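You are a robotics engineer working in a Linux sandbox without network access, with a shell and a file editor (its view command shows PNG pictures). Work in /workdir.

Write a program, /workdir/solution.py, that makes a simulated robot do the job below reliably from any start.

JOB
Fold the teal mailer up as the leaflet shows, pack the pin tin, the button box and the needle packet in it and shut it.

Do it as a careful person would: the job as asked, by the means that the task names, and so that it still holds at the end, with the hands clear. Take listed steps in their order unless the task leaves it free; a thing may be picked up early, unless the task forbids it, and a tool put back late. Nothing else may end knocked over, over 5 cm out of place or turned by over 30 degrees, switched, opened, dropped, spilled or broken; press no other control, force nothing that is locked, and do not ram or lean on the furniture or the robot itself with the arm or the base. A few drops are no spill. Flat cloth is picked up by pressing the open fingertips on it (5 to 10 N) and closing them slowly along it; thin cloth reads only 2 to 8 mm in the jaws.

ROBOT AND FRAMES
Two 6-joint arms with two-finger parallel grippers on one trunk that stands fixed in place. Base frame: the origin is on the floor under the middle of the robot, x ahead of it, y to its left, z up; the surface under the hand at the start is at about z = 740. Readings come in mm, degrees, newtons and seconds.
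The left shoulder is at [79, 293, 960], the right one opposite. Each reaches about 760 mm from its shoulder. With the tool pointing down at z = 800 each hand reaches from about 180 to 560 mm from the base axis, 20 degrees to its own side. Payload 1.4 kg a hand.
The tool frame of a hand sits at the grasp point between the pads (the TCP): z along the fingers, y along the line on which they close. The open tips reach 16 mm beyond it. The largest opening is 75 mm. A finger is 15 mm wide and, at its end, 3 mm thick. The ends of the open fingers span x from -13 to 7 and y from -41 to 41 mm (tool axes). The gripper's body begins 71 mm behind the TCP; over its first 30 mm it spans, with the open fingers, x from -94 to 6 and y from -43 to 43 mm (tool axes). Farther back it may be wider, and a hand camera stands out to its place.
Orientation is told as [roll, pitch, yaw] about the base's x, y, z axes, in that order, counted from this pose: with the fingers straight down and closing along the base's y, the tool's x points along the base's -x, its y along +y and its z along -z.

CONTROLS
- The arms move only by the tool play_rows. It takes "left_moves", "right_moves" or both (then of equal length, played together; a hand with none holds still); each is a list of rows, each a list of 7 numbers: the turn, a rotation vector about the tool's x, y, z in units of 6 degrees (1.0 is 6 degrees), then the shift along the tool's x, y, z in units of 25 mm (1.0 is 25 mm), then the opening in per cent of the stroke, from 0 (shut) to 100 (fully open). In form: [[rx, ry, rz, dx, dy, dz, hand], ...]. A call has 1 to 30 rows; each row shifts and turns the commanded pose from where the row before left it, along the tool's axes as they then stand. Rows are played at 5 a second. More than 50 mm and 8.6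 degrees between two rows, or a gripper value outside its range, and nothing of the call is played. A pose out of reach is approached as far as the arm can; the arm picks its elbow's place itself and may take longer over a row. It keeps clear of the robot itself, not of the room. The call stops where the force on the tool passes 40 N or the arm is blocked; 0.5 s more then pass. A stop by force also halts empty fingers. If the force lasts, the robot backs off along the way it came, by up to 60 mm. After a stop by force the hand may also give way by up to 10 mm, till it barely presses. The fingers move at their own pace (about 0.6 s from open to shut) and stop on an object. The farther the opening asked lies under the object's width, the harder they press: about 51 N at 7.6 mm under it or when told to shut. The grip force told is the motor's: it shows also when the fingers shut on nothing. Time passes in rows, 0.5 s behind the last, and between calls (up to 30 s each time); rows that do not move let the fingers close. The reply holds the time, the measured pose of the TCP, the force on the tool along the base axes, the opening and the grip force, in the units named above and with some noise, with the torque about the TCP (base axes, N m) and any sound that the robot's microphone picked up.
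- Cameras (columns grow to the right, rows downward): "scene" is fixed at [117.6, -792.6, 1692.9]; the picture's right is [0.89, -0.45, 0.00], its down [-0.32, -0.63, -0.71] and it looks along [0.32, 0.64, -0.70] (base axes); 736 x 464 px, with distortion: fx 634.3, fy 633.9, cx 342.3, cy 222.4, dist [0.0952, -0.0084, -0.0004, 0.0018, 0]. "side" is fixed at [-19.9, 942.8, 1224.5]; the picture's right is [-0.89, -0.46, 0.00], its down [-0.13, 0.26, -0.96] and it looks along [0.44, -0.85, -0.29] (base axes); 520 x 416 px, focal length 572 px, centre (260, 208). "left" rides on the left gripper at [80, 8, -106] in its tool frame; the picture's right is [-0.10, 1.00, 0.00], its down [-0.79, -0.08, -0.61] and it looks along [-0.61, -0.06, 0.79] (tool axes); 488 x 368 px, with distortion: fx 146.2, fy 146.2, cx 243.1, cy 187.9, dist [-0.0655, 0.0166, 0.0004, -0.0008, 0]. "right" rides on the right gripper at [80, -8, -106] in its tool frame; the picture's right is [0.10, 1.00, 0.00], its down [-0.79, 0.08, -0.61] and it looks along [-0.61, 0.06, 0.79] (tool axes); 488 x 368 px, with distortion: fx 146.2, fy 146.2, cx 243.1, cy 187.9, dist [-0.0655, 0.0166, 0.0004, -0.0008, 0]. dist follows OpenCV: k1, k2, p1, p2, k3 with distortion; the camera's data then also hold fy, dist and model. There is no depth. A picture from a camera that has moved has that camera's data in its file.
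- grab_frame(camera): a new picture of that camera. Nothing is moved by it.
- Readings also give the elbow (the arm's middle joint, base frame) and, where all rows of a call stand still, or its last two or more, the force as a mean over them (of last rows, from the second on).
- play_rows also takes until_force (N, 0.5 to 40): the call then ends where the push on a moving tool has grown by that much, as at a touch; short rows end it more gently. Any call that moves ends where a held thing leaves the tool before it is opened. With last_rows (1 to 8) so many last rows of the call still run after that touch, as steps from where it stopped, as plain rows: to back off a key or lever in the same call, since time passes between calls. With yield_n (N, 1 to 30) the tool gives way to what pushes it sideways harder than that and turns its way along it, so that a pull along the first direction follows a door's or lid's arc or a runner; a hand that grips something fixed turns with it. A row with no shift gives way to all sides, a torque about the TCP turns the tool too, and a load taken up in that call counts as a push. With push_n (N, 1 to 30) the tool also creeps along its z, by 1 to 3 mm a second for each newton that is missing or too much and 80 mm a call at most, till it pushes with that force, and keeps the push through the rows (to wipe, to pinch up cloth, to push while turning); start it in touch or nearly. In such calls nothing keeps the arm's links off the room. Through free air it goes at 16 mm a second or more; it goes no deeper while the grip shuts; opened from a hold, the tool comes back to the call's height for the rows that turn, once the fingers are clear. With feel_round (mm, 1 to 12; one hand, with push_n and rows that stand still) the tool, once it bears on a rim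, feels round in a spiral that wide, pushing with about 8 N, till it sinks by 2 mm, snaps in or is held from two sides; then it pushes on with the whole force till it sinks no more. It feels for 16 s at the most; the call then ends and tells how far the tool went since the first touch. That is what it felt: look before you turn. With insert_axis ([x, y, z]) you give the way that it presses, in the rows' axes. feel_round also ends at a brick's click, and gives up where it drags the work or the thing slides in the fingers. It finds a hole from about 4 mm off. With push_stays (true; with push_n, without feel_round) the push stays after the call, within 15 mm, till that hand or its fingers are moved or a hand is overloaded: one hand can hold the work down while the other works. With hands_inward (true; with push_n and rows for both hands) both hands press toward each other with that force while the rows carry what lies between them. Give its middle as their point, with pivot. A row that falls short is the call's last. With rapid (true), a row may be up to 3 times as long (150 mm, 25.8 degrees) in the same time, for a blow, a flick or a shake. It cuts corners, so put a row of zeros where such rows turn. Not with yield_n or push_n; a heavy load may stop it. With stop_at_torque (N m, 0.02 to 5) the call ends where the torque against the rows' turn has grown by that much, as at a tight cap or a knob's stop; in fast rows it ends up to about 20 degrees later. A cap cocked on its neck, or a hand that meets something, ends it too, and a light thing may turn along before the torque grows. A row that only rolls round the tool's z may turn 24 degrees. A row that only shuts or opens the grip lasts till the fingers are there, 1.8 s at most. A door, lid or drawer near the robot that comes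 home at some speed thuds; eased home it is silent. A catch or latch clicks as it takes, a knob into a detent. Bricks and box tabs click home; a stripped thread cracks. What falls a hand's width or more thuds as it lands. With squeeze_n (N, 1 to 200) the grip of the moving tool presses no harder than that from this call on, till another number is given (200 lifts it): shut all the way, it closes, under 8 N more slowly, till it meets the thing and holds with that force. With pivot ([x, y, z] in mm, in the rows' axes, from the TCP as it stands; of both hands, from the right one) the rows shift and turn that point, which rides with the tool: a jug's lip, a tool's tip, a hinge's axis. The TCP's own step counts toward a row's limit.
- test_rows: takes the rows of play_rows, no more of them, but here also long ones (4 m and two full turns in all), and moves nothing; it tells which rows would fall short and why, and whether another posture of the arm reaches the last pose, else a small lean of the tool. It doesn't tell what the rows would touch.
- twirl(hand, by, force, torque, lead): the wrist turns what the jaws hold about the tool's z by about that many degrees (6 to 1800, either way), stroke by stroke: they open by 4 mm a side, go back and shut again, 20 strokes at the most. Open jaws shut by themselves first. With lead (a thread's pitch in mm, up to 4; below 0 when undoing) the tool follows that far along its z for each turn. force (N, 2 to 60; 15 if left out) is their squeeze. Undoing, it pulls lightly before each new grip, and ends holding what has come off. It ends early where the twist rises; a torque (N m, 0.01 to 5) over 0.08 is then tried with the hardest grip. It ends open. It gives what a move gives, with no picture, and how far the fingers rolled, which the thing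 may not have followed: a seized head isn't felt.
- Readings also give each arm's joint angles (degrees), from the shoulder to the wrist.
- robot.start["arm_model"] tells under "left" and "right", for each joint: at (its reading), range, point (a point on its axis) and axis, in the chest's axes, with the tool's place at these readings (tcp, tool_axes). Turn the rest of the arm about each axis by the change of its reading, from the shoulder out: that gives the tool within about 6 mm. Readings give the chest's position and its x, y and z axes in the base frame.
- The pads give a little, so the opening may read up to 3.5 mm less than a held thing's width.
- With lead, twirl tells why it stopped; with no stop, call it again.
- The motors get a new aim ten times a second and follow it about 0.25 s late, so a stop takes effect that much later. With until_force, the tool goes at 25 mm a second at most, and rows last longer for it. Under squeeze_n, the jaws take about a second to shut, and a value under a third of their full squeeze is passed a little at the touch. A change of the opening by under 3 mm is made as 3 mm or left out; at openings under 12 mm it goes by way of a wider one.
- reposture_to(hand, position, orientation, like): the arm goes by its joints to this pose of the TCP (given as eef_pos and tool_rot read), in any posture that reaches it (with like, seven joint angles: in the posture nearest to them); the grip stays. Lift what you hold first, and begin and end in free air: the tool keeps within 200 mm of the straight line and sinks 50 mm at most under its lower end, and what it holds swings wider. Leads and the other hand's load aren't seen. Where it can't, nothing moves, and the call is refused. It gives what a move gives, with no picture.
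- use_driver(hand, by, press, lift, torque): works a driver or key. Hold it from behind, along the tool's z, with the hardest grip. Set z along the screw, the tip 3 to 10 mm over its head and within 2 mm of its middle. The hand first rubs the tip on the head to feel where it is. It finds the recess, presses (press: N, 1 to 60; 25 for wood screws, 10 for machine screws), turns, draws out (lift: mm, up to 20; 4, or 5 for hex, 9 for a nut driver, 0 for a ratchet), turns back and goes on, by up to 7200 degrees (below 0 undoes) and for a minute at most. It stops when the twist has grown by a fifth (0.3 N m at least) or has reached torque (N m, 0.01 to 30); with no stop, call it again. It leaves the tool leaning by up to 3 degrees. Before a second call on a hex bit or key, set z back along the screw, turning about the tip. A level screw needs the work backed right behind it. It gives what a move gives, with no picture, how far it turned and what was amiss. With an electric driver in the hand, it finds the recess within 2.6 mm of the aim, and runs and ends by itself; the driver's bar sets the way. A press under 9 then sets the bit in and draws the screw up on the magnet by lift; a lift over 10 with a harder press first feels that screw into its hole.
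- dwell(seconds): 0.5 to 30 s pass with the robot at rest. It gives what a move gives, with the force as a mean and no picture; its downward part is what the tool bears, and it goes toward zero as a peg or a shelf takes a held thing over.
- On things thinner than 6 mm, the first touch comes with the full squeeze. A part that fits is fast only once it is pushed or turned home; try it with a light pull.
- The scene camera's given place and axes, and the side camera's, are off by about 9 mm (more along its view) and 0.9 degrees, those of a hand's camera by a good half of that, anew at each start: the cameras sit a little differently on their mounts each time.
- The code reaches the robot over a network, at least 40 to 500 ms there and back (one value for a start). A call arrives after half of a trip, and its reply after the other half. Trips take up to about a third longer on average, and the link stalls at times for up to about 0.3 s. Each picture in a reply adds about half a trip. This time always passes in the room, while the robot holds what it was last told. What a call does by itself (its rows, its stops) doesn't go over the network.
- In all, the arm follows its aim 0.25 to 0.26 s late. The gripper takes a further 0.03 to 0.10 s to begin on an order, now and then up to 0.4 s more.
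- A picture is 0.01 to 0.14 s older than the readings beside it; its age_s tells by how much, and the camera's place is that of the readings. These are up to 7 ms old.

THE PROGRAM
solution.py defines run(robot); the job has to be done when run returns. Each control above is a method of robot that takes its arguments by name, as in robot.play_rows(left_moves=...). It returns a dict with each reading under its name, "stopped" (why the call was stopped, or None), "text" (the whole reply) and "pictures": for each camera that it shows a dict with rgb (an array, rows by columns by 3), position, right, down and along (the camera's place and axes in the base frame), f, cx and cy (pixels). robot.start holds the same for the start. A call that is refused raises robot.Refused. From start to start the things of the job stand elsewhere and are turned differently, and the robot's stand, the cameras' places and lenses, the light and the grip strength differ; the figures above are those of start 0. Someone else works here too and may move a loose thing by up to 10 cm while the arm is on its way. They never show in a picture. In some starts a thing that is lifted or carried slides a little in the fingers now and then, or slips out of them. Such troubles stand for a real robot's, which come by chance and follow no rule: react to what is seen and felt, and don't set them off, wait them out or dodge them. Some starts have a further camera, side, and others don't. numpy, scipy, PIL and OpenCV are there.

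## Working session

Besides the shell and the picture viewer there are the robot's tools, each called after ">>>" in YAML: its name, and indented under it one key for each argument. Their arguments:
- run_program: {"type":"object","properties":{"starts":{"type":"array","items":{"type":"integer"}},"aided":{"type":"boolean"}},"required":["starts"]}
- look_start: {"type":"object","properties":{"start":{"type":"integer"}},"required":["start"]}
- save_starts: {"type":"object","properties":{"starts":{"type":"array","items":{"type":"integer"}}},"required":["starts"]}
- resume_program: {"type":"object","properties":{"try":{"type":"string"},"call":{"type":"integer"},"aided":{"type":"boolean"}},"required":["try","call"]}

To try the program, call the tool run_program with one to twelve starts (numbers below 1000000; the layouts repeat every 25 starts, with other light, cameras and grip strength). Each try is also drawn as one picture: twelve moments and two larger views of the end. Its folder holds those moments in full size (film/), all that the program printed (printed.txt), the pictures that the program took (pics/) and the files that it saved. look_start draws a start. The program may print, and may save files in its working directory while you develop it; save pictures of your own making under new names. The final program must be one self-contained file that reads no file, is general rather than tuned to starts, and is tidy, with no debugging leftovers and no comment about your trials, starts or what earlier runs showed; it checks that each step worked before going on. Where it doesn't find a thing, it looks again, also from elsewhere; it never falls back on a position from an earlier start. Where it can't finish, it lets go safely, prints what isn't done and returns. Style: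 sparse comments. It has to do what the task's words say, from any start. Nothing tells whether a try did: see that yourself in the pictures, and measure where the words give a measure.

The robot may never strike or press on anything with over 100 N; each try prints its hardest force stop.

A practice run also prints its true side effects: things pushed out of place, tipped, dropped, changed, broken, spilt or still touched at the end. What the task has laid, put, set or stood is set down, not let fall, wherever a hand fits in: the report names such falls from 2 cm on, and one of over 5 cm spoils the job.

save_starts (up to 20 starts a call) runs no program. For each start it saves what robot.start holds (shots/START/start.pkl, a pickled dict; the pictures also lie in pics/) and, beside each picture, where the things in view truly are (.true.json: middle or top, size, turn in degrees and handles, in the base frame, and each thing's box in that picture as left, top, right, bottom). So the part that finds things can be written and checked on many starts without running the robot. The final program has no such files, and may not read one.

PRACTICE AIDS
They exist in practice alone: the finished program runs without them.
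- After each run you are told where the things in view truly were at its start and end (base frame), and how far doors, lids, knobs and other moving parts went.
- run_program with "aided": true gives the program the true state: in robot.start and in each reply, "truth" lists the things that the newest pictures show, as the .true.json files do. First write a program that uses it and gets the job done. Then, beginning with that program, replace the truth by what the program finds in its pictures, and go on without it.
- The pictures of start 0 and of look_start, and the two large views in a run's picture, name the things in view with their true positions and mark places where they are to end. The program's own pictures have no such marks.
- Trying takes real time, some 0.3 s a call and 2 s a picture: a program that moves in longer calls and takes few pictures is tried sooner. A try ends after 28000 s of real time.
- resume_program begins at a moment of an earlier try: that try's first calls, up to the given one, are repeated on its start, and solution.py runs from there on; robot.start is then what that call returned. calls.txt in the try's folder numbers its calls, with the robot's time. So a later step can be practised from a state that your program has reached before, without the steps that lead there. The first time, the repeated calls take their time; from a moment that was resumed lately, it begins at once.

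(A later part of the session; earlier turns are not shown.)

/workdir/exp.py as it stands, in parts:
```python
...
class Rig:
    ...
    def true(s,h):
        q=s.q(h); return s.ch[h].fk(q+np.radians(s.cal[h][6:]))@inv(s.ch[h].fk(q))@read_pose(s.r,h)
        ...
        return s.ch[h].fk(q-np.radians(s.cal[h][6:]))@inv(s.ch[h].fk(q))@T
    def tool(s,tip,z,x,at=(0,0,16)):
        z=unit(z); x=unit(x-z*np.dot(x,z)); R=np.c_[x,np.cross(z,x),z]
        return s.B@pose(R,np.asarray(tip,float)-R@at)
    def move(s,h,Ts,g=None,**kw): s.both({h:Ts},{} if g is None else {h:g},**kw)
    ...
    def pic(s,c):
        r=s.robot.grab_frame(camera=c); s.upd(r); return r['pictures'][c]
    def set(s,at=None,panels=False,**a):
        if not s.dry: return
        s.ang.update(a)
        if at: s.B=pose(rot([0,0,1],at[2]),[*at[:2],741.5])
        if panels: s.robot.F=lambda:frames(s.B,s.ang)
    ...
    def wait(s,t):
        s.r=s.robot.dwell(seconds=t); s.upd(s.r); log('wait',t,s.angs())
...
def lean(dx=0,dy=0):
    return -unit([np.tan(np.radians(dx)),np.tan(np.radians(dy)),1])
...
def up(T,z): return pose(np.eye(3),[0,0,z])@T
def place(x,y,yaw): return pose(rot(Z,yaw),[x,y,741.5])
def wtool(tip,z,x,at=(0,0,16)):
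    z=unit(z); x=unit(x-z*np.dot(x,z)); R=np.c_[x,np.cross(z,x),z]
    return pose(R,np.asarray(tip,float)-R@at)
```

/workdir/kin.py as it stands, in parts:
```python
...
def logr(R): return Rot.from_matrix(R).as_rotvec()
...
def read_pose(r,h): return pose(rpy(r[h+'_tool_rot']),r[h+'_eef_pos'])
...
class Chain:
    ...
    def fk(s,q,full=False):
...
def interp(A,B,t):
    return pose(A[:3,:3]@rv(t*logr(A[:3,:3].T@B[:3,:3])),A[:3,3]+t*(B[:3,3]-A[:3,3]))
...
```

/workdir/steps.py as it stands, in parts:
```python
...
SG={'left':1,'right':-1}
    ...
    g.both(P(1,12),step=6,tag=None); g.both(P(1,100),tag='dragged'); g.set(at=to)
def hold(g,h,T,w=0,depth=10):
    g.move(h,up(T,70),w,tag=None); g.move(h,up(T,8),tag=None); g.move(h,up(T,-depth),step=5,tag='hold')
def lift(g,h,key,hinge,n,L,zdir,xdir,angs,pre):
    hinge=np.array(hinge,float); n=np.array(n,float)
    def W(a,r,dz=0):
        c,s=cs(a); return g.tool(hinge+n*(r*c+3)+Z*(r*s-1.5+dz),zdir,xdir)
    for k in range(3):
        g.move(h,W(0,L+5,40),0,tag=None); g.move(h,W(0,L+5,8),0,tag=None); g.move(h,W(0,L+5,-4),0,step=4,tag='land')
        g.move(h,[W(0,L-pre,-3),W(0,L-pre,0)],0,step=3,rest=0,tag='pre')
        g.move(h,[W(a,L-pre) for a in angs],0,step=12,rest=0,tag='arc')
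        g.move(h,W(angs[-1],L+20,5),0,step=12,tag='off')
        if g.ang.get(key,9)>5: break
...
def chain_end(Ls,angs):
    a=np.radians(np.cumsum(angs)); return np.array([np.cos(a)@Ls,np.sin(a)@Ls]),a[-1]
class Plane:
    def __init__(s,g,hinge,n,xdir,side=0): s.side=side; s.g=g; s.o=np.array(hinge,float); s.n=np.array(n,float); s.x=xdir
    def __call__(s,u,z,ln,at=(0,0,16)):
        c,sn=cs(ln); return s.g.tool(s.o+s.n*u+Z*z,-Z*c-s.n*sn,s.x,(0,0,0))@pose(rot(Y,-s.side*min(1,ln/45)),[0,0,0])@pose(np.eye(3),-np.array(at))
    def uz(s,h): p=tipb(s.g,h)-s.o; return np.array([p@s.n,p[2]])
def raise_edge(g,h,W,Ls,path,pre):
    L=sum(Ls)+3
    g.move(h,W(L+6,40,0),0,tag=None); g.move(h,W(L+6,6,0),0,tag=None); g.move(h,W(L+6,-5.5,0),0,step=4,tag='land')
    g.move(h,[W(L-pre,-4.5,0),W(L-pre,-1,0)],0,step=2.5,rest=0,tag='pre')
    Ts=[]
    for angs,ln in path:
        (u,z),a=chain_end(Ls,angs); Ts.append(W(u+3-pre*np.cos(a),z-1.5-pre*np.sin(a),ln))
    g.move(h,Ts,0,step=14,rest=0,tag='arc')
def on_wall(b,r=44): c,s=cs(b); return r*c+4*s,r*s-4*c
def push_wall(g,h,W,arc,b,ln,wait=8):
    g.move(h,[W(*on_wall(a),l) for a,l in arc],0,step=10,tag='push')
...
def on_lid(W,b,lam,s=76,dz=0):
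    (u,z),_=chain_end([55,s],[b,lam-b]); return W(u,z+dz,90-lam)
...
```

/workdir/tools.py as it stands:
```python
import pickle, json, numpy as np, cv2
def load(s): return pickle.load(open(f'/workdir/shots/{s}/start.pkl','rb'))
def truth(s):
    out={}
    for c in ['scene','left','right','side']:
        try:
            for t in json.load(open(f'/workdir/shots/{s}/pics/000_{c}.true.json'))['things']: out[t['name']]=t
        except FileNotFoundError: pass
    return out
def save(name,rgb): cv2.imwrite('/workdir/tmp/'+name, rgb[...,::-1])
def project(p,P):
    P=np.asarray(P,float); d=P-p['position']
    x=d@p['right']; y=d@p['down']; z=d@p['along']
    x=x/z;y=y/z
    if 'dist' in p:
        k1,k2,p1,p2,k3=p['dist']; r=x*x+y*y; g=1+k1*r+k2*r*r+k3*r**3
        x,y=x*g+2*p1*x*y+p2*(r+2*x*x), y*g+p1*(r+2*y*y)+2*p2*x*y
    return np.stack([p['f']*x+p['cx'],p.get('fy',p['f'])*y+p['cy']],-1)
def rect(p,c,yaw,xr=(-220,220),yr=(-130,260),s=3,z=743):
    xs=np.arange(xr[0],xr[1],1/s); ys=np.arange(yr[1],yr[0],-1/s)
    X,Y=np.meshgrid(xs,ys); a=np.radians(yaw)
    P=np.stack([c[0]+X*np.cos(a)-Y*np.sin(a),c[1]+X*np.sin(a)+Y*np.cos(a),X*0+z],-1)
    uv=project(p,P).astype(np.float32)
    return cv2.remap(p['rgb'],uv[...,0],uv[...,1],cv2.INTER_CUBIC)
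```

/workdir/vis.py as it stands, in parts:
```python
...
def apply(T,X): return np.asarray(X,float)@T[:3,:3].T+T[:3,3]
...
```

>>> resume_program:
  try: "runs/026_start16"
  call: 12
  aided: true

```text
start 16: the program ran to its end; ended at 87 s after 23 calls; force stops 0; side effects: parcel is still touched; parcel flap is still touched; picture: runs/030_start16/film.png
truly, at the start (base frame, mm): teal mailer middle [381.0, -85.0, 741.0], turned -96.0 degrees; pin tin middle [453.0, 193.0, 748.0], turned 127.0 degrees; teal mailer inside top [385.0, -85.0, 743.0], turned -96.0 degrees; button box middle [558.0, 167.0, 748.0], turned -42.0 degrees; needle packet middle [563.0, 77.0, 748.0], turned 71.0 degrees; teal mailer front wall middle [308.0, -77.0, 741.0], turned to -0.0 degrees (shut 90.0, open 0.0); teal mailer left front ear middle [319.0, 17.0, 741.0], turned to -0.0 degrees (shut 90.0, open 0.0); teal mailer right front ear middle [299.0, -172.0, 741.0], turned to -0.0 degrees (shut 90.0, open 0.0); teal mailer left outer wall middle [392.0, 21.0, 741.0], turned to -0.0 degrees (shut 90.0, open 0.0); teal mailer right outer wall middle [370.0, -190.0, 741.0], turned to -0.0 degrees (shut 90.0, open 0.0); teal mailer back wall middle [455.0, -92.0, 741.0], turned to -0.0 degrees (shut 90.0, open 0.0); teal mailer left wall top middle [395.0, 52.0, 741.0], turned to -0.0 degrees (shut 90.0, open 0.0); teal mailer right wall top middle [367.0, -221.0, 741.0], turned to -0.0 degrees (shut 90.0, open 0.0); teal mailer left back ear middle [463.0, 2.0, 741.0], turned to 0.0 degrees (shut 90.0, open 0.0); teal mailer right back ear middle [444.0, -186.0, 741.0], turned to 0.0 degrees (shut 90.0, open 0.0); teal mailer left inner wall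 middle [398.0, 81.0, 741.0], turned to -0.0 degrees (shut 90.0, open 0.0)
truly, at the end (base frame, mm): teal mailer middle [406.0, -95.0, 741.0], turned -150.0 degrees; pin tin middle [453.0, 193.0, 748.0], turned 127.0 degrees; teal mailer inside top [407.0, -98.0, 743.0], turned -150.0 degrees; button box middle [558.0, 167.0, 748.0], turned -42.0 degrees; needle packet middle [563.0, 77.0, 748.0], turned 71.0 degrees; teal mailer tuck flap middle [479.0, -224.0, 857.0], turned to -0.7 degrees (shut 90.0, open 0.0); teal mailer front wall middle [369.0, -31.0, 742.0], turned to 1.3 degrees (shut 90.0, open 0.0); teal mailer lid middle [450.0, -174.0, 820.0], turned to -50.7 degrees (shut 90.0, open 0.0); teal mailer back wall middle [430.0, -138.0, 769.0], turned to 83.4 degrees (shut 90.0, open 0.0); teal mailer left lid wing middle [526.0, -131.0, 820.0], turned to 0.1 degrees (shut 90.0, open 0.0); teal mailer right lid wing middle [375.0, -216.0, 820.0], turned to 0.2 degrees (shut 90.0, open 0.0); teal mailer left front ear middle [452.0, 15.0, 742.0], turned to 1.2 degrees (shut 90.0, open 0.0); teal mailer right front ear middle [287.0, -79.0, 742.0], turned to 0.1 degrees (shut 90.0, open 0.0); teal mailer left outer wall middle [498.0, -42.0, 742.0], turned to 0.8 degrees (shut 90.0, open 0.0); teal mailer right outer wall middle [313.0, -147.0, 742.0], turned to 0.1 degrees (shut 90.0, open 0.0); teal mailer left back ear middle [514.0, -95.0, 767.0], turned to -12.4 degrees (shut 90.0, open 0.0)
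truly, parts that move: teal mailer front wall turns from 90 (shut) to 0 (open) degrees: -0 at the start, -0 to 1.4 on the way, 1.3 at the end; teal mailer left front ear turns from 90 (shut) to 0 (open) degrees: -0 at the start, -0 to 1.2 on the way, 1.2 at the end; teal mailer right front ear turns from 90 (shut) to 0 (open) degrees: -0 at the start, -0 to 0.1 on the way, 0.1 at the end; teal mailer left outer wall turns from 90 (shut) to 0 (open) degrees: -0 at the start, -0 to 1.5 on the way, 0.8 at the end; teal mailer right outer wall turns from 90 (shut) to 0 (open) degrees: -0 at the start, -0.3 to 0.1 on the way, 0.1 at the end; teal mailer back wall turns from 90 (shut) to 0 (open) degrees: -0 at the start, -0 to 145.9 on the way, 83.4 at the end; teal mailer left wall top turns from 90 (shut) to 0 (open) degrees: -0 at the start, -0 to -0 on the way, 0 at the end; teal mailer right wall top turns from 90 (shut) to 0 (open) degrees: -0 at the start, -0 to -0 on the way, -0 at the end
```

```bash
cd /workdir; ./lg 1 30 | tail -n +6
```

```text
off r -0,272,75 d 1,-1,0 F 1,-2,1 back=5 tuck=1 
around r 0,173,30 d 2,-2,-2 F -2,2,-1 w49.1/0 lid=13 
grip r -0,172,30 d 1,-3,3 F -0,1,1 w2.3/59 back=3 lid=22 tuck=2 384,-89,-164,0
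fold r 15,40,104 d -15,6,6 F 1,4,5 w2.3/60 front=1 fearL=1 back=125 lid=-62 outerL=1 tuck=-2 395,-90,-158,0
over r 6,33,96 d -9,4,5 F 6,5,8 w2.3/60 back=140 lid=-78 bearL=-11 400,-93,-153,1
 got 140.4 [-47.1 35. ]
over r 6,32,90 d -8,4,7 F 5,5,10 w2.3/60 back=144 lid=-82 bearL=-19 405,-94,-150,1
 got 144.4 [-49. 32.]
over r 5,33,88 d -7,2,8 F 5,4,12 w2.3/60 back=146 lid=-85 tuck=-1 bearL=-25 408,-93,-147,1
 got 147.0 [-48.9 30. ]
wait 8 bearL=-27
back r -8,107,102 d 9,-4,-2 F 4,-2,1 w2.3/60 back=92 lid=-54 bearL=-12 406,-95,-150,0
open r -8,107,102 d 1,-2,-0 F 1,-1,1 w37.3/0 back=83 lid=-51 
wait 2 
```

```bash
cd /workdir
cat >> steps.py <<'E'
def release(g,h,z=90):
    g.move(h,up(g.aim[h],20),step=6,tag=None); g.move(h,up(g.aim[h],z),tag=None)
def home(g,h): g.move(h,wtool([330,230*SG[h],930],D,-X),tag=None)
def carry(g,h,to):
    W=Plane(g,[0,46.5,0],Y,X,0); g.move(h,[on_lid(W,100,60),on_lid(W,110,85)],step=12,tag='upright')
    B0=g.B.copy(); L=inv(B0)@g.aim[h]
    g.move(h,[interp(B0,place(*to),t)@L for t in np.linspace(.1,1,10)],step=12,tag='carry'); g.set(at=to)
    g.move(h,g.aim[h],100,rest=4,tag='open'); g.move(h,up(g.aim[h],80),tag='up')
E
cat > solution.py <<'E'
import sys; sys.path.insert(0,'/workdir')
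from steps import *
START=16
@guarded
def run(robot):
    g=Rig(robot,START); g.set(at=(406,-95,-150))
    if not g.dry:
        g.move('left',up(g.aim['left'],40),tag=None); g.move('left',up(g.aim['left'],60),tag=None); g.cmd['left']=read_pose(g.r,'left')
    home(g,'left')
    W=Plane(g,[0,46.5,0],Y,X,0); g.move('right',on_lid(W,85,35),50,tag='re'); g.move('right',g.aim['right'],0,rest=4,tag='grip')
    carry(g,'right',(390,-40,-90))
    g.move('right',g.tool([60,-60,150],D,X),0,tag=None); g.pic('right'); g.set(back=85,lid=-50,panels=True)
    g.move('right',g.tool([60,-120,100],D,X),0,tag='look')
    hold(g,'left',g.tool([-15,22,1.5],lean(-35,-5),-X,(7,0,16)),depth=8)
    W=Plane(g,[28,-46.5,0],-Y,X,25)
    raise_edge(g,'right',W,[55],[([a],l) for a,l in((10,5),(20,15),(32,28),(45,35),(60,35))],8)
    push_wall(g,'right',W,[(75,35),(95,35),(115,33),(130,32)],147,30)
    g.move('right',[W(*on_wall(120),32),W(*on_wall(90),35),W(40,70,35)],step=10,tag='off'); g.wait(1)
E
python3 dry.py 16; tail -3 runs/030_start16/calls.txt
```

```text
line 10 re [right ik -34 j3]
line 10 grip [right ik -34 j3]
line 71 upright [right ik -25 j4]
line 73 carry [right ik 4 j4]
line 74 open [right ik 4 j4]
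line 74 up [right ik -25 j3]
line 12 None [right ik -11 j4]
line 13 hold [l-base 0 finger@0]
line 34 None [arms -3 wrist/j5]
line 34 None [arms -0 wrist/j5]
line 34 land [arms 4 wrist/j5]
line 35 pre [arms -9 j5/j5] [r-front 0 finger@6]
line 39 arc [arms 7 wrist/j5]
line 42 push [arms 10 rail/finger]
line 45 over [arms 1 rail/rail]
line 18 off [arms 6 rail/finger]
33 82.5 s play_rows
34 84.3 s play_rows
35 87.0 s dwell
```

```bash
cd /workdir; sed -i 's/-s.side\*min(1,ln\/45)/-s.side/' steps.py; sed -i 's/W=Plane(g,\[0,46.5,0\],Y,X,0)/W=Plane(g,[0,46.5,0],Y,X,28)/' steps.py solution.py
sed -i "s/g.move(h,up(g.aim\[h\],80),tag='up')/g.move(h,g.aim[h]@pose(np.eye(3),[0,0,-85]),tag='up')/" steps.py
sed -i "s/g.tool(\[60,-60,150\],D,X)/g.tool([90,-60,150],lean(20,0),X)/; s/g.tool(\[60,-120,100\],D,X)/g.tool([70,-120,100],lean(20,0),X)/; s/W=Plane(g,\[28,-46.5,0\],-Y,X,25)/W=Plane(g,[32,-46.5,0],-Y,X,28)/; s/\[-15,22,1.5\],lean(-35,-5)/[-22,22,1.5],lean(-38,-3)/" solution.py
sed -i "s/def __call__(s,u,z,ln,at=(0,0,16))/def __call__(s,u,z,ln,at=(7,0,16))/" steps.py; python3 dry.py 16
```

```text
line 13 hold [l-base 0 finger@0] [l-wingL 1 rail]
line 35 pre [r-front 0 finger@0]
line 45 over [arms 10 rail/finger]
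```

>>> resume_program:
  try: "runs/030_start16"
  call: 35
  aided: true

```text
start 16: the program ran to its end; ended at 148 s after 26 calls; force stops 0; side effects: parcel is still touched; picture: runs/031_start16/film.png
truly, at the start (base frame, mm): teal mailer middle [381.0, -85.0, 741.0], turned -96.0 degrees; pin tin middle [453.0, 193.0, 748.0], turned 127.0 degrees; teal mailer inside top [385.0, -85.0, 743.0], turned -96.0 degrees; button box middle [558.0, 167.0, 748.0], turned -42.0 degrees; needle packet middle [563.0, 77.0, 748.0], turned 71.0 degrees; teal mailer front wall middle [308.0, -77.0, 741.0], turned to -0.0 degrees (shut 90.0, open 0.0); teal mailer left front ear middle [319.0, 17.0, 741.0], turned to -0.0 degrees (shut 90.0, open 0.0); teal mailer right front ear middle [299.0, -172.0, 741.0], turned to -0.0 degrees (shut 90.0, open 0.0); teal mailer left outer wall middle [392.0, 21.0, 741.0], turned to -0.0 degrees (shut 90.0, open 0.0); teal mailer right outer wall middle [370.0, -190.0, 741.0], turned to -0.0 degrees (shut 90.0, open 0.0); teal mailer back wall middle [455.0, -92.0, 741.0], turned to -0.0 degrees (shut 90.0, open 0.0); teal mailer left wall top middle [395.0, 52.0, 741.0], turned to -0.0 degrees (shut 90.0, open 0.0); teal mailer right wall top middle [367.0, -221.0, 741.0], turned to -0.0 degrees (shut 90.0, open 0.0); teal mailer left back ear middle [463.0, 2.0, 741.0], turned to 0.0 degrees (shut 90.0, open 0.0); teal mailer right back ear middle [444.0, -186.0, 741.0], turned to 0.0 degrees (shut 90.0, open 0.0); teal mailer left inner wall middle [398.0, 81.0, 741.0], turned to -0.0 degrees (shut 90.0, open 0.0)
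truly, at the end (base frame, mm): teal mailer middle [375.0, -56.0, 741.0], turned -93.0 degrees; pin tin middle [453.0, 193.0, 748.0], turned 127.0 degrees; teal mailer inside top [379.0, -56.0, 743.0], turned -93.0 degrees; button box middle [558.0, 167.0, 748.0], turned -42.0 degrees; needle packet middle [565.0, 91.0, 748.0], turned 54.0 degrees; teal mailer back wall middle [426.0, -59.0, 769.0], turned to 80.2 degrees (shut 90.0, open 0.0); teal mailer left back ear middle [435.0, 36.0, 766.0], turned to -12.4 degrees (shut 90.0, open 0.0); teal mailer left outer wall middle [381.0, 50.0, 742.0], turned to 0.4 degrees (shut 90.0, open 0.0); teal mailer front wall middle [302.0, -52.0, 742.0], turned to 1.3 degrees (shut 90.0, open 0.0); teal mailer lid middle [466.0, -61.0, 823.0], turned to -42.1 degrees (shut 90.0, open 0.0); teal mailer right front ear middle [298.0, -147.0, 742.0], turned to 0.5 degrees (shut 90.0, open 0.0); teal mailer left lid wing middle [471.0, 26.0, 823.0], turned to 0.1 degrees (shut 90.0, open 0.0); teal mailer left wall top middle [382.0, 81.0, 742.0], turned to 0.0 degrees (shut 90.0, open 0.0); teal mailer left front ear middle [308.0, 43.0, 742.0], turned to 1.1 degrees (shut 90.0, open 0.0); teal mailer right back ear middle [425.0, -153.0, 766.0], turned to -12.4 degrees (shut 90.0, open 0.0); teal mailer right outer wall middle [370.0, -162.0, 742.0], turned to 0.3 degrees (shut 90.0, open 0.0)
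truly, parts that move: teal mailer front wall turns from 90 (shut) to 0 (open) degrees: -0 at the start, -0 to 1.4 on the way, 1.3 at the end; teal mailer left front ear turns from 90 (shut) to 0 (open) degrees: -0 at the start, -0 to 1.2 on the way, 1.1 at the end; teal mailer right front ear turns from 90 (shut) to 0 (open) degrees: -0 at the start, -0 to 0.5 on the way, 0.5 at the end; teal mailer left outer wall turns from 90 (shut) to 0 (open) degrees: -0 at the start, -0 to 1.5 on the way, 0.4 at the end; teal mailer right outer wall turns from 90 (shut) to 0 (open) degrees: -0 at the start, -0.3 to 0.6 on the way, 0.3 at the end; teal mailer back wall turns from 90 (shut) to 0 (open) degrees: -0 at the start, -0 to 145.9 on the way, 80.2 at the end; teal mailer left wall top turns from 90 (shut) to 0 (open) degrees: -0 at the start, -0 to -0 on the way, 0 at the end; teal mailer right wall top turns from 90 (shut) to 0 (open) degrees: -0 at the start, -0 to -0 on the way, -0 at the end
```

```bash
cd /workdir; ./lg 1 30
```

```text
== 031_start16 61 147.8 s dwe
re r -6,116,100 d -0,0,1 F 2,-2,1 w37.3/0 front=1 lid=-50 back=82 fearL=1 bearL=-12 bearR=-12 404,-94,-150,0
grip r -6,117,100 d -0,0,1 F -1,0,-0 w2.2/60 lid=-47 404,-93,-150,1
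upright r -9,42,131 d 1,-3,0 F -3,-0,2 w2.2/60 lid=-28 back=111 398,-88,-150,0
carry r -12,38,131 d 1,-1,2 F 2,-3,-0 w2.2/60 lid=-27 back=110 394,-42,-91,1
open r -10,41,131 d -0,1,2 F 0,-1,0 lid=-34 back=102 391,-41,-90,1
up r 13,69,205 d 1,0,-0 F 0,0,-1 lid=-41 back=82 371,-51,-96,0
look r 70,-120,100 d 0,0,1 F -2,1,-0 
hold l -17,22,-2 d 1,-1,6 F -3,-1,7 371,-52,-96,0
land r 26,-110,-2 d -0,1,1 F -0,0,0 
pre r 21,-100,2 d 3,-4,-2 F 0,-1,-1 back=81 374,-54,-94,0
arc r 23,-76,42 d 0,-1,0 F 0,0,-1 lid=-42 back=80 375,-56,-93,0
push r 26,-23,39 d -1,1,2 F 1,-1,1 
over r 26,-13,30 d -0,1,2 F 0,-1,2 
over r 26,-11,26 d 0,-1,1 F -1,-1,0 
wait 8 
off r 26,-88,73 d -2,1,1 F -0,0,-0 
wait 1 
```

```bash
cd /workdir; cat > tmp/stiff.py <<'E'
import sys,glob; sys.path.insert(0,'/workdir')
from tools import *
from vis import *
np.set_printoptions(precision=2,suppress=True,linewidth=200)
A=[];B=[]
for d in sorted(glob.glob('/workdir/runs/*/dump.pkl')):
    st=load(int(d.split('start')[1].split('/')[0]))
    for h in('left','right'):
        ch=Chain(st,h); last=None
        for e in pickle.load(open(d,'rb')):
            C,q,F,Tq,R,tag,rest=e[h]
            if not rest or (last is not None and np.allclose(last,C)): continue
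            last=C
            q=np.radians(np.array(q)[J]); T,ax,pt,_=ch.fk(q,True)
            D=np.r_[R[:3,3]-C[:3,3],logr(R[:3,:3]@C[:3,:3].T)]
            Jm=np.c_[np.cross(ax,T[:3,3]-pt),ax].T
            A.append(np.degrees(np.linalg.solve(Jm,D))); B.append(Jm.T@np.r_[np.array(F)/1000,Tq])
A=np.array(A);B=np.array(B); print(len(A))
for i in range(6):
    o=np.argsort(A[:,i]); print('j',i+1,[(round(A[k,i],1),round(B[k,i],2)) for k in np.r_[o[:5],o[-5:]]].__repr__().replace('np.float64','').replace('((','(').replace('), (',' '))
    print('   slope',np.polyfit(A[:,i],B[:,i],1),1/np.polyfit(B[:,i],A[:,i],1)[0],'free sd',np.median(np.abs(A[:,i])),np.median(np.abs(B[:,i])))
E
python3 tmp/stiff.py
```

```text
168
j 1 [(-0.4 0.07) -0.3 0.13) -0.3 -0.24) -0.3 -0.66) -0.3 0.13) 0.3 0.13) 0.4 -0.17) 0.4 -0.17) 0.4 -0.43) 0.4 -0.43))]
   slope [ 0.46 -0.08] 19.119912632248575 free sd 0.07123336447684842 0.1732432262899593
j 2 [(-7.9 -0.02) -1.4 -6.6) -1.2 -6.69) -1.2 -6.69) -1.2 -6.44) 0.6 0.07) 0.7 0.39) 0.7 0.4) 1.5 0.33) 1.8 0.43))]
   slope [ 0.68 -0.48] 6.7336859787568635 free sd 0.34852605090848043 0.3041231938981478
j 3 [(-1.5 0.47) -1.1 -0.58) -0.9 -0.48) -0.8 0.13) -0.7 -2.66) 0.8 -0.07) 0.9 -0.21) 0.9 -0.21) 1.0 -0.12) 16.3 0.13))]
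   slope [ 0.09 -0.28] 4.334172736156265 free sd 0.2657025598950269 0.3941495701866088
j 4 [(-8.5 0.26) -5.3 -1.2) -5.0 -1.09) -3.7 -0.9) -3.4 -1.11) 2.3 1.05) 2.4 0.69) 2.9 1.25) 3.0 -0.03) 3.5 0.21))]
   slope [0.15 0.04] 0.7488320569895908 free sd 0.3638853643838901 0.2060490401062372
j 5 [(-1.9 -0.53) -1.4 -0.38) -1.3 -0.39) -1.2 -0.14) -0.9 -0.25) 1.2 0.32) 1.2 0.36) 1.5 0.3) 1.8 0.16) 1.9 0.41))]
   slope [ 0.14 -0.02] 0.5690611902822357 free sd 0.31641367235659607 0.06566148035189212
j 6 [(-3.2 -0.59) -1.7 -0.38) -1.1 -0.27) -0.8 -0.03) -0.8 -0.06) 0.5 0.01) 0.5 0.07) 0.5 -0.05) 0.5 -0.05) 0.6 0.06))]
   slope [0.12 0.01] 0.29285450178152017 free sd 0.1980254629954245 0.04154652882090423
```

```bash
cd /workdir
python3 - <<'E'
s=open('exp.py').read()
s=s.replace("    def tool(s,","""    def load(s,h,T,F,at=(0,0,16)):
        if s.dry: return T
        ch=s.ch[h]; q,_=ch.ik(T,s.q(h)); T0,ax,pt,_=ch.fk(q,True)
        tau=np.cross(ax,apply(T,at)-pt)@np.array(F,float)/1000
        return ch.fk(q+np.radians(tau/[5,5,4,.25,.25,.2]))@inv(T0)@T
    def tool(s,""")
open('exp.py','w').write(s)
s=open('steps.py').read()
a=s.index("def hold("); b=s.index("def lift(")
s=s[:a]+'''def hold(g,h,T,w=0,N=14):
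    g.move(h,up(T,70),w,tag=None); g.move(h,up(T,8),tag=None); g.move(h,up(T,-4),step=5,tag='touch')
    g.held=getattr(g,'held',{}); g.held[h]=T if g.dry else g.true(h)
    g.move(h,g.load(h,g.held[h],[0,0,-N],(7,0,16)),step=6,tag='hold')
def release(g,h,z=90):
    g.move(h,g.held[h],step=6,rest=0,tag=None); g.move(h,up(g.held[h],z),tag=None)
'''+s[b:]
a=s.rindex("def release("); b=s.index("def home(")
s=s[:a]+s[b:]
open('steps.py','w').write(s)
E
cat > solution.py <<'E'
import sys; sys.path.insert(0,'/workdir')
from steps import *
START=16
@guarded
def run(robot):
    g=Rig(robot,START); g.set(at=(371,-52,-96)); g.set(back=82,lid=-42,panels=True)
    g.move('right',g.tool([70,-120,100],lean(20,0),X),0,tag='look')
    hold(g,'left',g.tool([-22,16,1.5],lean(-38,-5),-X,(7,0,16)))
    W=Plane(g,[36,-46.5,0],-Y,X,28)
    raise_edge(g,'right',W,[55],[([a],l) for a,l in((10,5),(20,15),(32,28),(45,35),(60,35))],8)
    if g.ang.get('front',99)<10 and not g.dry: return
    push_wall(g,'right',W,[(75,35),(95,35),(115,33),(130,32)],147,30)
    g.move('right',[W(*on_wall(120),32),W(*on_wall(90),35),W(40,70,35)],step=10,tag='off'); g.wait(1)
E
python3 dry.py 16; sed -n 44,52p runs/031_start16/calls.txt
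```

```text
line 13 touch [l-base 0 finger@0]
line 15 hold [l-base 0 finger@0]
line 39 pre [r-front 0 finger@0]
line 49 over [arms 2 rail/finger]
line 13 off [arms 8 rail/finger]
44 107.5 s play_rows
45 110.1 s play_rows
46 110.3 s grab_frame
47 112.4 s play_rows
48 116.3 s play_rows
49 118.1 s play_rows
50 119.8 s play_rows
51 121.6 s play_rows
52 122.9 s play_rows
```

```bash
cd /workdir; sed -i 's/\[-22,16,1.5\],lean(-38,-5)/[-30,18,1.5],lean(-38,-4)/' solution.py; python3 dry.py 16
```

```text
line 13 touch [l-base 0 finger@0]
line 15 hold [l-base 0 finger@0]
line 39 pre [r-front 0 finger@0]
line 49 over [arms 8 rail/finger]
```

>>> resume_program:
  try: "runs/031_start16"
  call: 47
  aided: true

```text
start 16: the program ran to its end; ended at 132 s after 10 calls; force stops 0; side effects: parcel is still touched; picture: runs/032_start16/film.png
truly, at the start (base frame, mm): teal mailer middle [381.0, -85.0, 741.0], turned -96.0 degrees; pin tin middle [453.0, 193.0, 748.0], turned 127.0 degrees; teal mailer inside top [385.0, -85.0, 743.0], turned -96.0 degrees; button box middle [558.0, 167.0, 748.0], turned -42.0 degrees; needle packet middle [563.0, 77.0, 748.0], turned 71.0 degrees; teal mailer front wall middle [308.0, -77.0, 741.0], turned to -0.0 degrees (shut 90.0, open 0.0); teal mailer left front ear middle [319.0, 17.0, 741.0], turned to -0.0 degrees (shut 90.0, open 0.0); teal mailer right front ear middle [299.0, -172.0, 741.0], turned to -0.0 degrees (shut 90.0, open 0.0); teal mailer left outer wall middle [392.0, 21.0, 741.0], turned to -0.0 degrees (shut 90.0, open 0.0); teal mailer right outer wall middle [370.0, -190.0, 741.0], turned to -0.0 degrees (shut 90.0, open 0.0); teal mailer back wall middle [455.0, -92.0, 741.0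], turned to -0.0 degrees (shut 90.0, open 0.0); teal mailer left wall top middle [395.0, 52.0, 741.0], turned to -0.0 degrees (shut 90.0, open 0.0); teal mailer right wall top middle [367.0, -221.0, 741.0], turned to -0.0 degrees (shut 90.0, open 0.0); teal mailer left back ear middle [463.0, 2.0, 741.0], turned to 0.0 degrees (shut 90.0, open 0.0); teal mailer right back ear middle [444.0, -186.0, 741.0], turned to 0.0 degrees (shut 90.0, open 0.0); teal mailer left inner wall middle [398.0, 81.0, 741.0], turned to -0.0 degrees (shut 90.0, open 0.0)
truly, at the end (base frame, mm): teal mailer middle [371.0, -51.0, 741.0], turned -95.0 degrees; pin tin middle [453.0, 193.0, 748.0], turned 127.0 degrees; teal mailer inside top [375.0, -52.0, 743.0], turned -95.0 degrees; button box middle [558.0, 167.0, 748.0], turned -42.0 degrees; needle packet middle [565.0, 91.0, 748.0], turned 54.0 degrees; teal mailer back wall middle [421.0, -56.0, 769.0], turned to 82.1 degrees (shut 90.0, open 0.0); teal mailer front wall middle [298.0, -45.0, 742.0], turned to 0.9 degrees (shut 90.0, open 0.0); teal mailer left back ear middle [434.0, 38.0, 767.0], turned to -12.4 degrees (shut 90.0, open 0.0); teal mailer left outer wall middle [381.0, 54.0, 742.0], turned to 0.4 degrees (shut 90.0, open 0.0); teal mailer right front ear middle [290.0, -139.0, 742.0], turned to 0.5 degrees (shut 90.0, open 0.0); teal mailer left wall top middle [384.0, 85.0, 742.0], turned to 0.0 degrees (shut 90.0, open 0.0); teal mailer lid middle [459.0, -59.0, 825.0], turned to -41.3 degrees (shut 90.0, open 0.0); teal mailer left front ear middle [308.0, 50.0, 742.0], turned to 1.1 degrees (shut 90.0, open 0.0); teal mailer left lid wing middle [467.0, 27.0, 825.0], turned to 0.1 degrees (shut 90.0, open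 0.0); teal mailer right outer wall middle [361.0, -157.0, 742.0], turned to 0.3 degrees (shut 90.0, open 0.0); teal mailer left inner wall middle [386.0, 115.0, 742.0], turned to 0.0 degrees (shut 90.0, open 0.0)
truly, parts that move: teal mailer front wall turns from 90 (shut) to 0 (open) degrees: -0 at the start, -0 to 2.4 on the way, 0.9 at the end; teal mailer left front ear turns from 90 (shut) to 0 (open) degrees: -0 at the start, -0 to 1.2 on the way, 1.1 at the end; teal mailer right front ear turns from 90 (shut) to 0 (open) degrees: -0 at the start, -0 to 0.5 on the way, 0.5 at the end; teal mailer left outer wall turns from 90 (shut) to 0 (open) degrees: -0 at the start, -0 to 0.8 on the way, 0.4 at the end; teal mailer right outer wall turns from 90 (shut) to 0 (open) degrees: -0 at the start, -0 to 0.6 on the way, 0.3 at the end; teal mailer back wall turns from 90 (shut) to 0 (open) degrees: -0 at the start, -0 to 110.8 on the way, 82.1 at the end; teal mailer left wall top turns from 90 (shut) to 0 (open) degrees: -0 at the start, -0 to -0 on the way, 0 at the end; teal mailer right wall top turns from 90 (shut) to 0 (open) degrees: -0 at the start, -0 to -0 on the way, -0 at the end
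```

```bash
cd /workdir; ./lg 1 30
```

```text
== 032_start16 57 131.8 s pla
look r 70,-120,100 d 0,-0,0 F -0,-0,0 front=1 bearR=-12 back=82 fearL=1 lid=-41 371,-51,-96,0
touch l -24,18,2 d -2,0,3 F 0,-1,3 bearL=-12 
hold l -49,-3,-16 d 19,19,18 F -0,0,14 
land r 30,-111,-2 d 1,2,-1 F 1,-0,1 
pre r 28,-97,2 d 1,-7,-2 F -0,-2,-2 front=2 371,-51,-95,0
arc r 30,-75,42 d 2,1,-1 F 0,0,-1 front=1 
```

```bash
cd /workdir; python3 - <<'E'
s=open('steps.py').read()
a=s.index("def raise_edge("); b=s.index("def on_wall(")
s=s[:a]+'''def raise_edge(g,h,W,Ls,path,pre):
    L=sum(Ls)+3; n=g.B[:3,:3]@W.n
    g.move(h,W(L+6,40,0),0,tag=None); g.move(h,W(L+6,6,0),0,tag=None); g.move(h,W(L+6,-5.5,0),0,step=4,tag='land')
    g.move(h,[g.load(h,W(L,z,0),-n*pre) for z in(-4.5,-1)],0,step=3,rest=0,tag='pre')
    Ts=[]
    for angs,ln in path:
        (u,z),a=chain_end(Ls,angs); f=pre*np.interp(np.degrees(a),[25,60],[1,.35])
        Ts.append(g.load(h,W(u+3,z-1.5,ln),-f*(n*np.cos(a)+Z*np.sin(a)*.5)))
    g.move(h,Ts,0,step=12,rest=0,tag='arc')
'''+s[b:]
open('steps.py','w').write(s)
E
sed -i 's/(60,35))\],8)/(60,35))],4.5)/' solution.py; python3 dry.py 16
```

```text
line 13 touch [l-base 0 finger@0]
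line 15 hold [l-base 0 finger@0]
line 39 pre [r-front 0 finger@0]
line 50 over [arms 8 rail/finger]
```

>>> resume_program:
  try: "runs/031_start16"
  call: 47
  aided: true

```text
start 16: the program ran to its end; ended at 133 s after 10 calls; force stops 0; side effects: parcel is still touched; picture: runs/033_start16/film.png
truly, at the start (base frame, mm): teal mailer middle [381.0, -85.0, 741.0], turned -96.0 degrees; pin tin middle [453.0, 193.0, 748.0], turned 127.0 degrees; teal mailer inside top [385.0, -85.0, 743.0], turned -96.0 degrees; button box middle [558.0, 167.0, 748.0], turned -42.0 degrees; needle packet middle [563.0, 77.0, 748.0], turned 71.0 degrees; teal mailer front wall middle [308.0, -77.0, 741.0], turned to -0.0 degrees (shut 90.0, open 0.0); teal mailer left front ear middle [319.0, 17.0, 741.0], turned to -0.0 degrees (shut 90.0, open 0.0); teal mailer right front ear middle [299.0, -172.0, 741.0], turned to -0.0 degrees (shut 90.0, open 0.0); teal mailer left outer wall middle [392.0, 21.0, 741.0], turned to -0.0 degrees (shut 90.0, open 0.0); teal mailer right outer wall middle [370.0, -190.0, 741.0], turned to -0.0 degrees (shut 90.0, open 0.0); teal mailer back wall middle [455.0, -92.0, 741.0], turned to -0.0 degrees (shut 90.0, open 0.0); teal mailer left wall top middle [395.0, 52.0, 741.0], turned to -0.0 degrees (shut 90.0, open 0.0); teal mailer right wall top middle [367.0, -221.0, 741.0], turned to -0.0 degrees (shut 90.0, open 0.0); teal mailer left back ear middle [463.0, 2.0, 741.0], turned to 0.0 degrees (shut 90.0, open 0.0); teal mailer right back ear middle [444.0, -186.0, 741.0], turned to 0.0 degrees (shut 90.0, open 0.0); teal mailer left inner wall middle [398.0, 81.0, 741.0], turned to -0.0 degrees (shut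 90.0, open 0.0)
truly, at the end (base frame, mm): teal mailer middle [373.0, -52.0, 741.0], turned -94.0 degrees; pin tin middle [453.0, 193.0, 748.0], turned 127.0 degrees; teal mailer inside top [377.0, -52.0, 743.0], turned -94.0 degrees; button box middle [558.0, 167.0, 748.0], turned -42.0 degrees; needle packet middle [565.0, 91.0, 748.0], turned 54.0 degrees; teal mailer back wall middle [424.0, -55.0, 769.0], turned to 80.6 degrees (shut 90.0, open 0.0); teal mailer left back ear middle [434.0, 39.0, 766.0], turned to -12.4 degrees (shut 90.0, open 0.0); teal mailer front wall middle [299.0, -47.0, 742.0], turned to 0.3 degrees (shut 90.0, open 0.0); teal mailer left outer wall middle [380.0, 54.0, 742.0], turned to 0.3 degrees (shut 90.0, open 0.0); teal mailer right front ear middle [294.0, -141.0, 742.0], turned to 0.5 degrees (shut 90.0, open 0.0); teal mailer left wall top middle [382.0, 85.0, 742.0], turned to 0.0 degrees (shut 90.0, open 0.0); teal mailer lid middle [463.0, -58.0, 824.0], turned to -42.2 degrees (shut 90.0, open 0.0); teal mailer left front ear middle [307.0, 48.0, 742.0], turned to 1.1 degrees (shut 90.0, open 0.0); teal mailer left lid wing middle [469.0, 29.0, 824.0], turned to 0.1 degrees (shut 90.0, open 0.0); teal mailer right outer wall middle [365.0, -157.0, 742.0], turned to 0.2 degrees (shut 90.0, open 0.0); teal mailer left inner wall middle [384.0, 115.0, 742.0], turned to 0.0 degrees (shut 90.0, open 0.0)
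truly, parts that move: teal mailer front wall turns from 90 (shut) to 0 (open) degrees: -0 at the start, -0 to 4.6 on the way, 0.3 at the end; teal mailer left front ear turns from 90 (shut) to 0 (open) degrees: -0 at the start, -0 to 1.1 on the way, 1.1 at the end; teal mailer right front ear turns from 90 (shut) to 0 (open) degrees: -0 at the start, -0 to 0.5 on the way, 0.5 at the end; teal mailer left outer wall turns from 90 (shut) to 0 (open) degrees: -0 at the start, -0 to 0.4 on the way, 0.3 at the end; teal mailer right outer wall turns from 90 (shut) to 0 (open) degrees: -0 at the start, -0 to 0.4 on the way, 0.2 at the end; teal mailer back wall turns from 90 (shut) to 0 (open) degrees: -0 at the start, -0 to 82.5 on the way, 80.6 at the end; teal mailer left wall top turns from 90 (shut) to 0 (open) degrees: -0 at the start, -0 to -0 on the way, 0 at the end; teal mailer right wall top turns from 90 (shut) to 0 (open) degrees: -0 at the start, -0 to -0 on the way, -0 at the end
```

```bash
cd /workdir; ./lg 1 30
```

```text
== 033_start16 57 132.6 s pla
look r 70,-120,100 d 0,-0,0 F -0,-0,0 front=1 bearR=-12 back=82 fearL=1 lid=-41 371,-51,-96,0
touch l -24,18,2 d -2,0,3 F 1,-0,3 bearL=-12 
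hold l -49,-3,-16 d 19,18,18 F 1,1,12 
land r 30,-111,-2 d 1,2,-1 F -1,-0,0 
pre r 22,-86,7 d 6,-16,-4 F 1,-5,-2 front=5 back=82 371,-51,-95,0
arc r 29,-81,49 d 1,0,-0 F 0,0,-1 front=0 back=81 lid=-42 373,-52,-94,0
```

```bash
cd /workdir; ls
```

```text
__pycache__
dry.py
exp.py
geo.py
kin.py
lg
pics
runs
shots
solution.py
start0
steps.py
tmp
tools.py
vis.py
```

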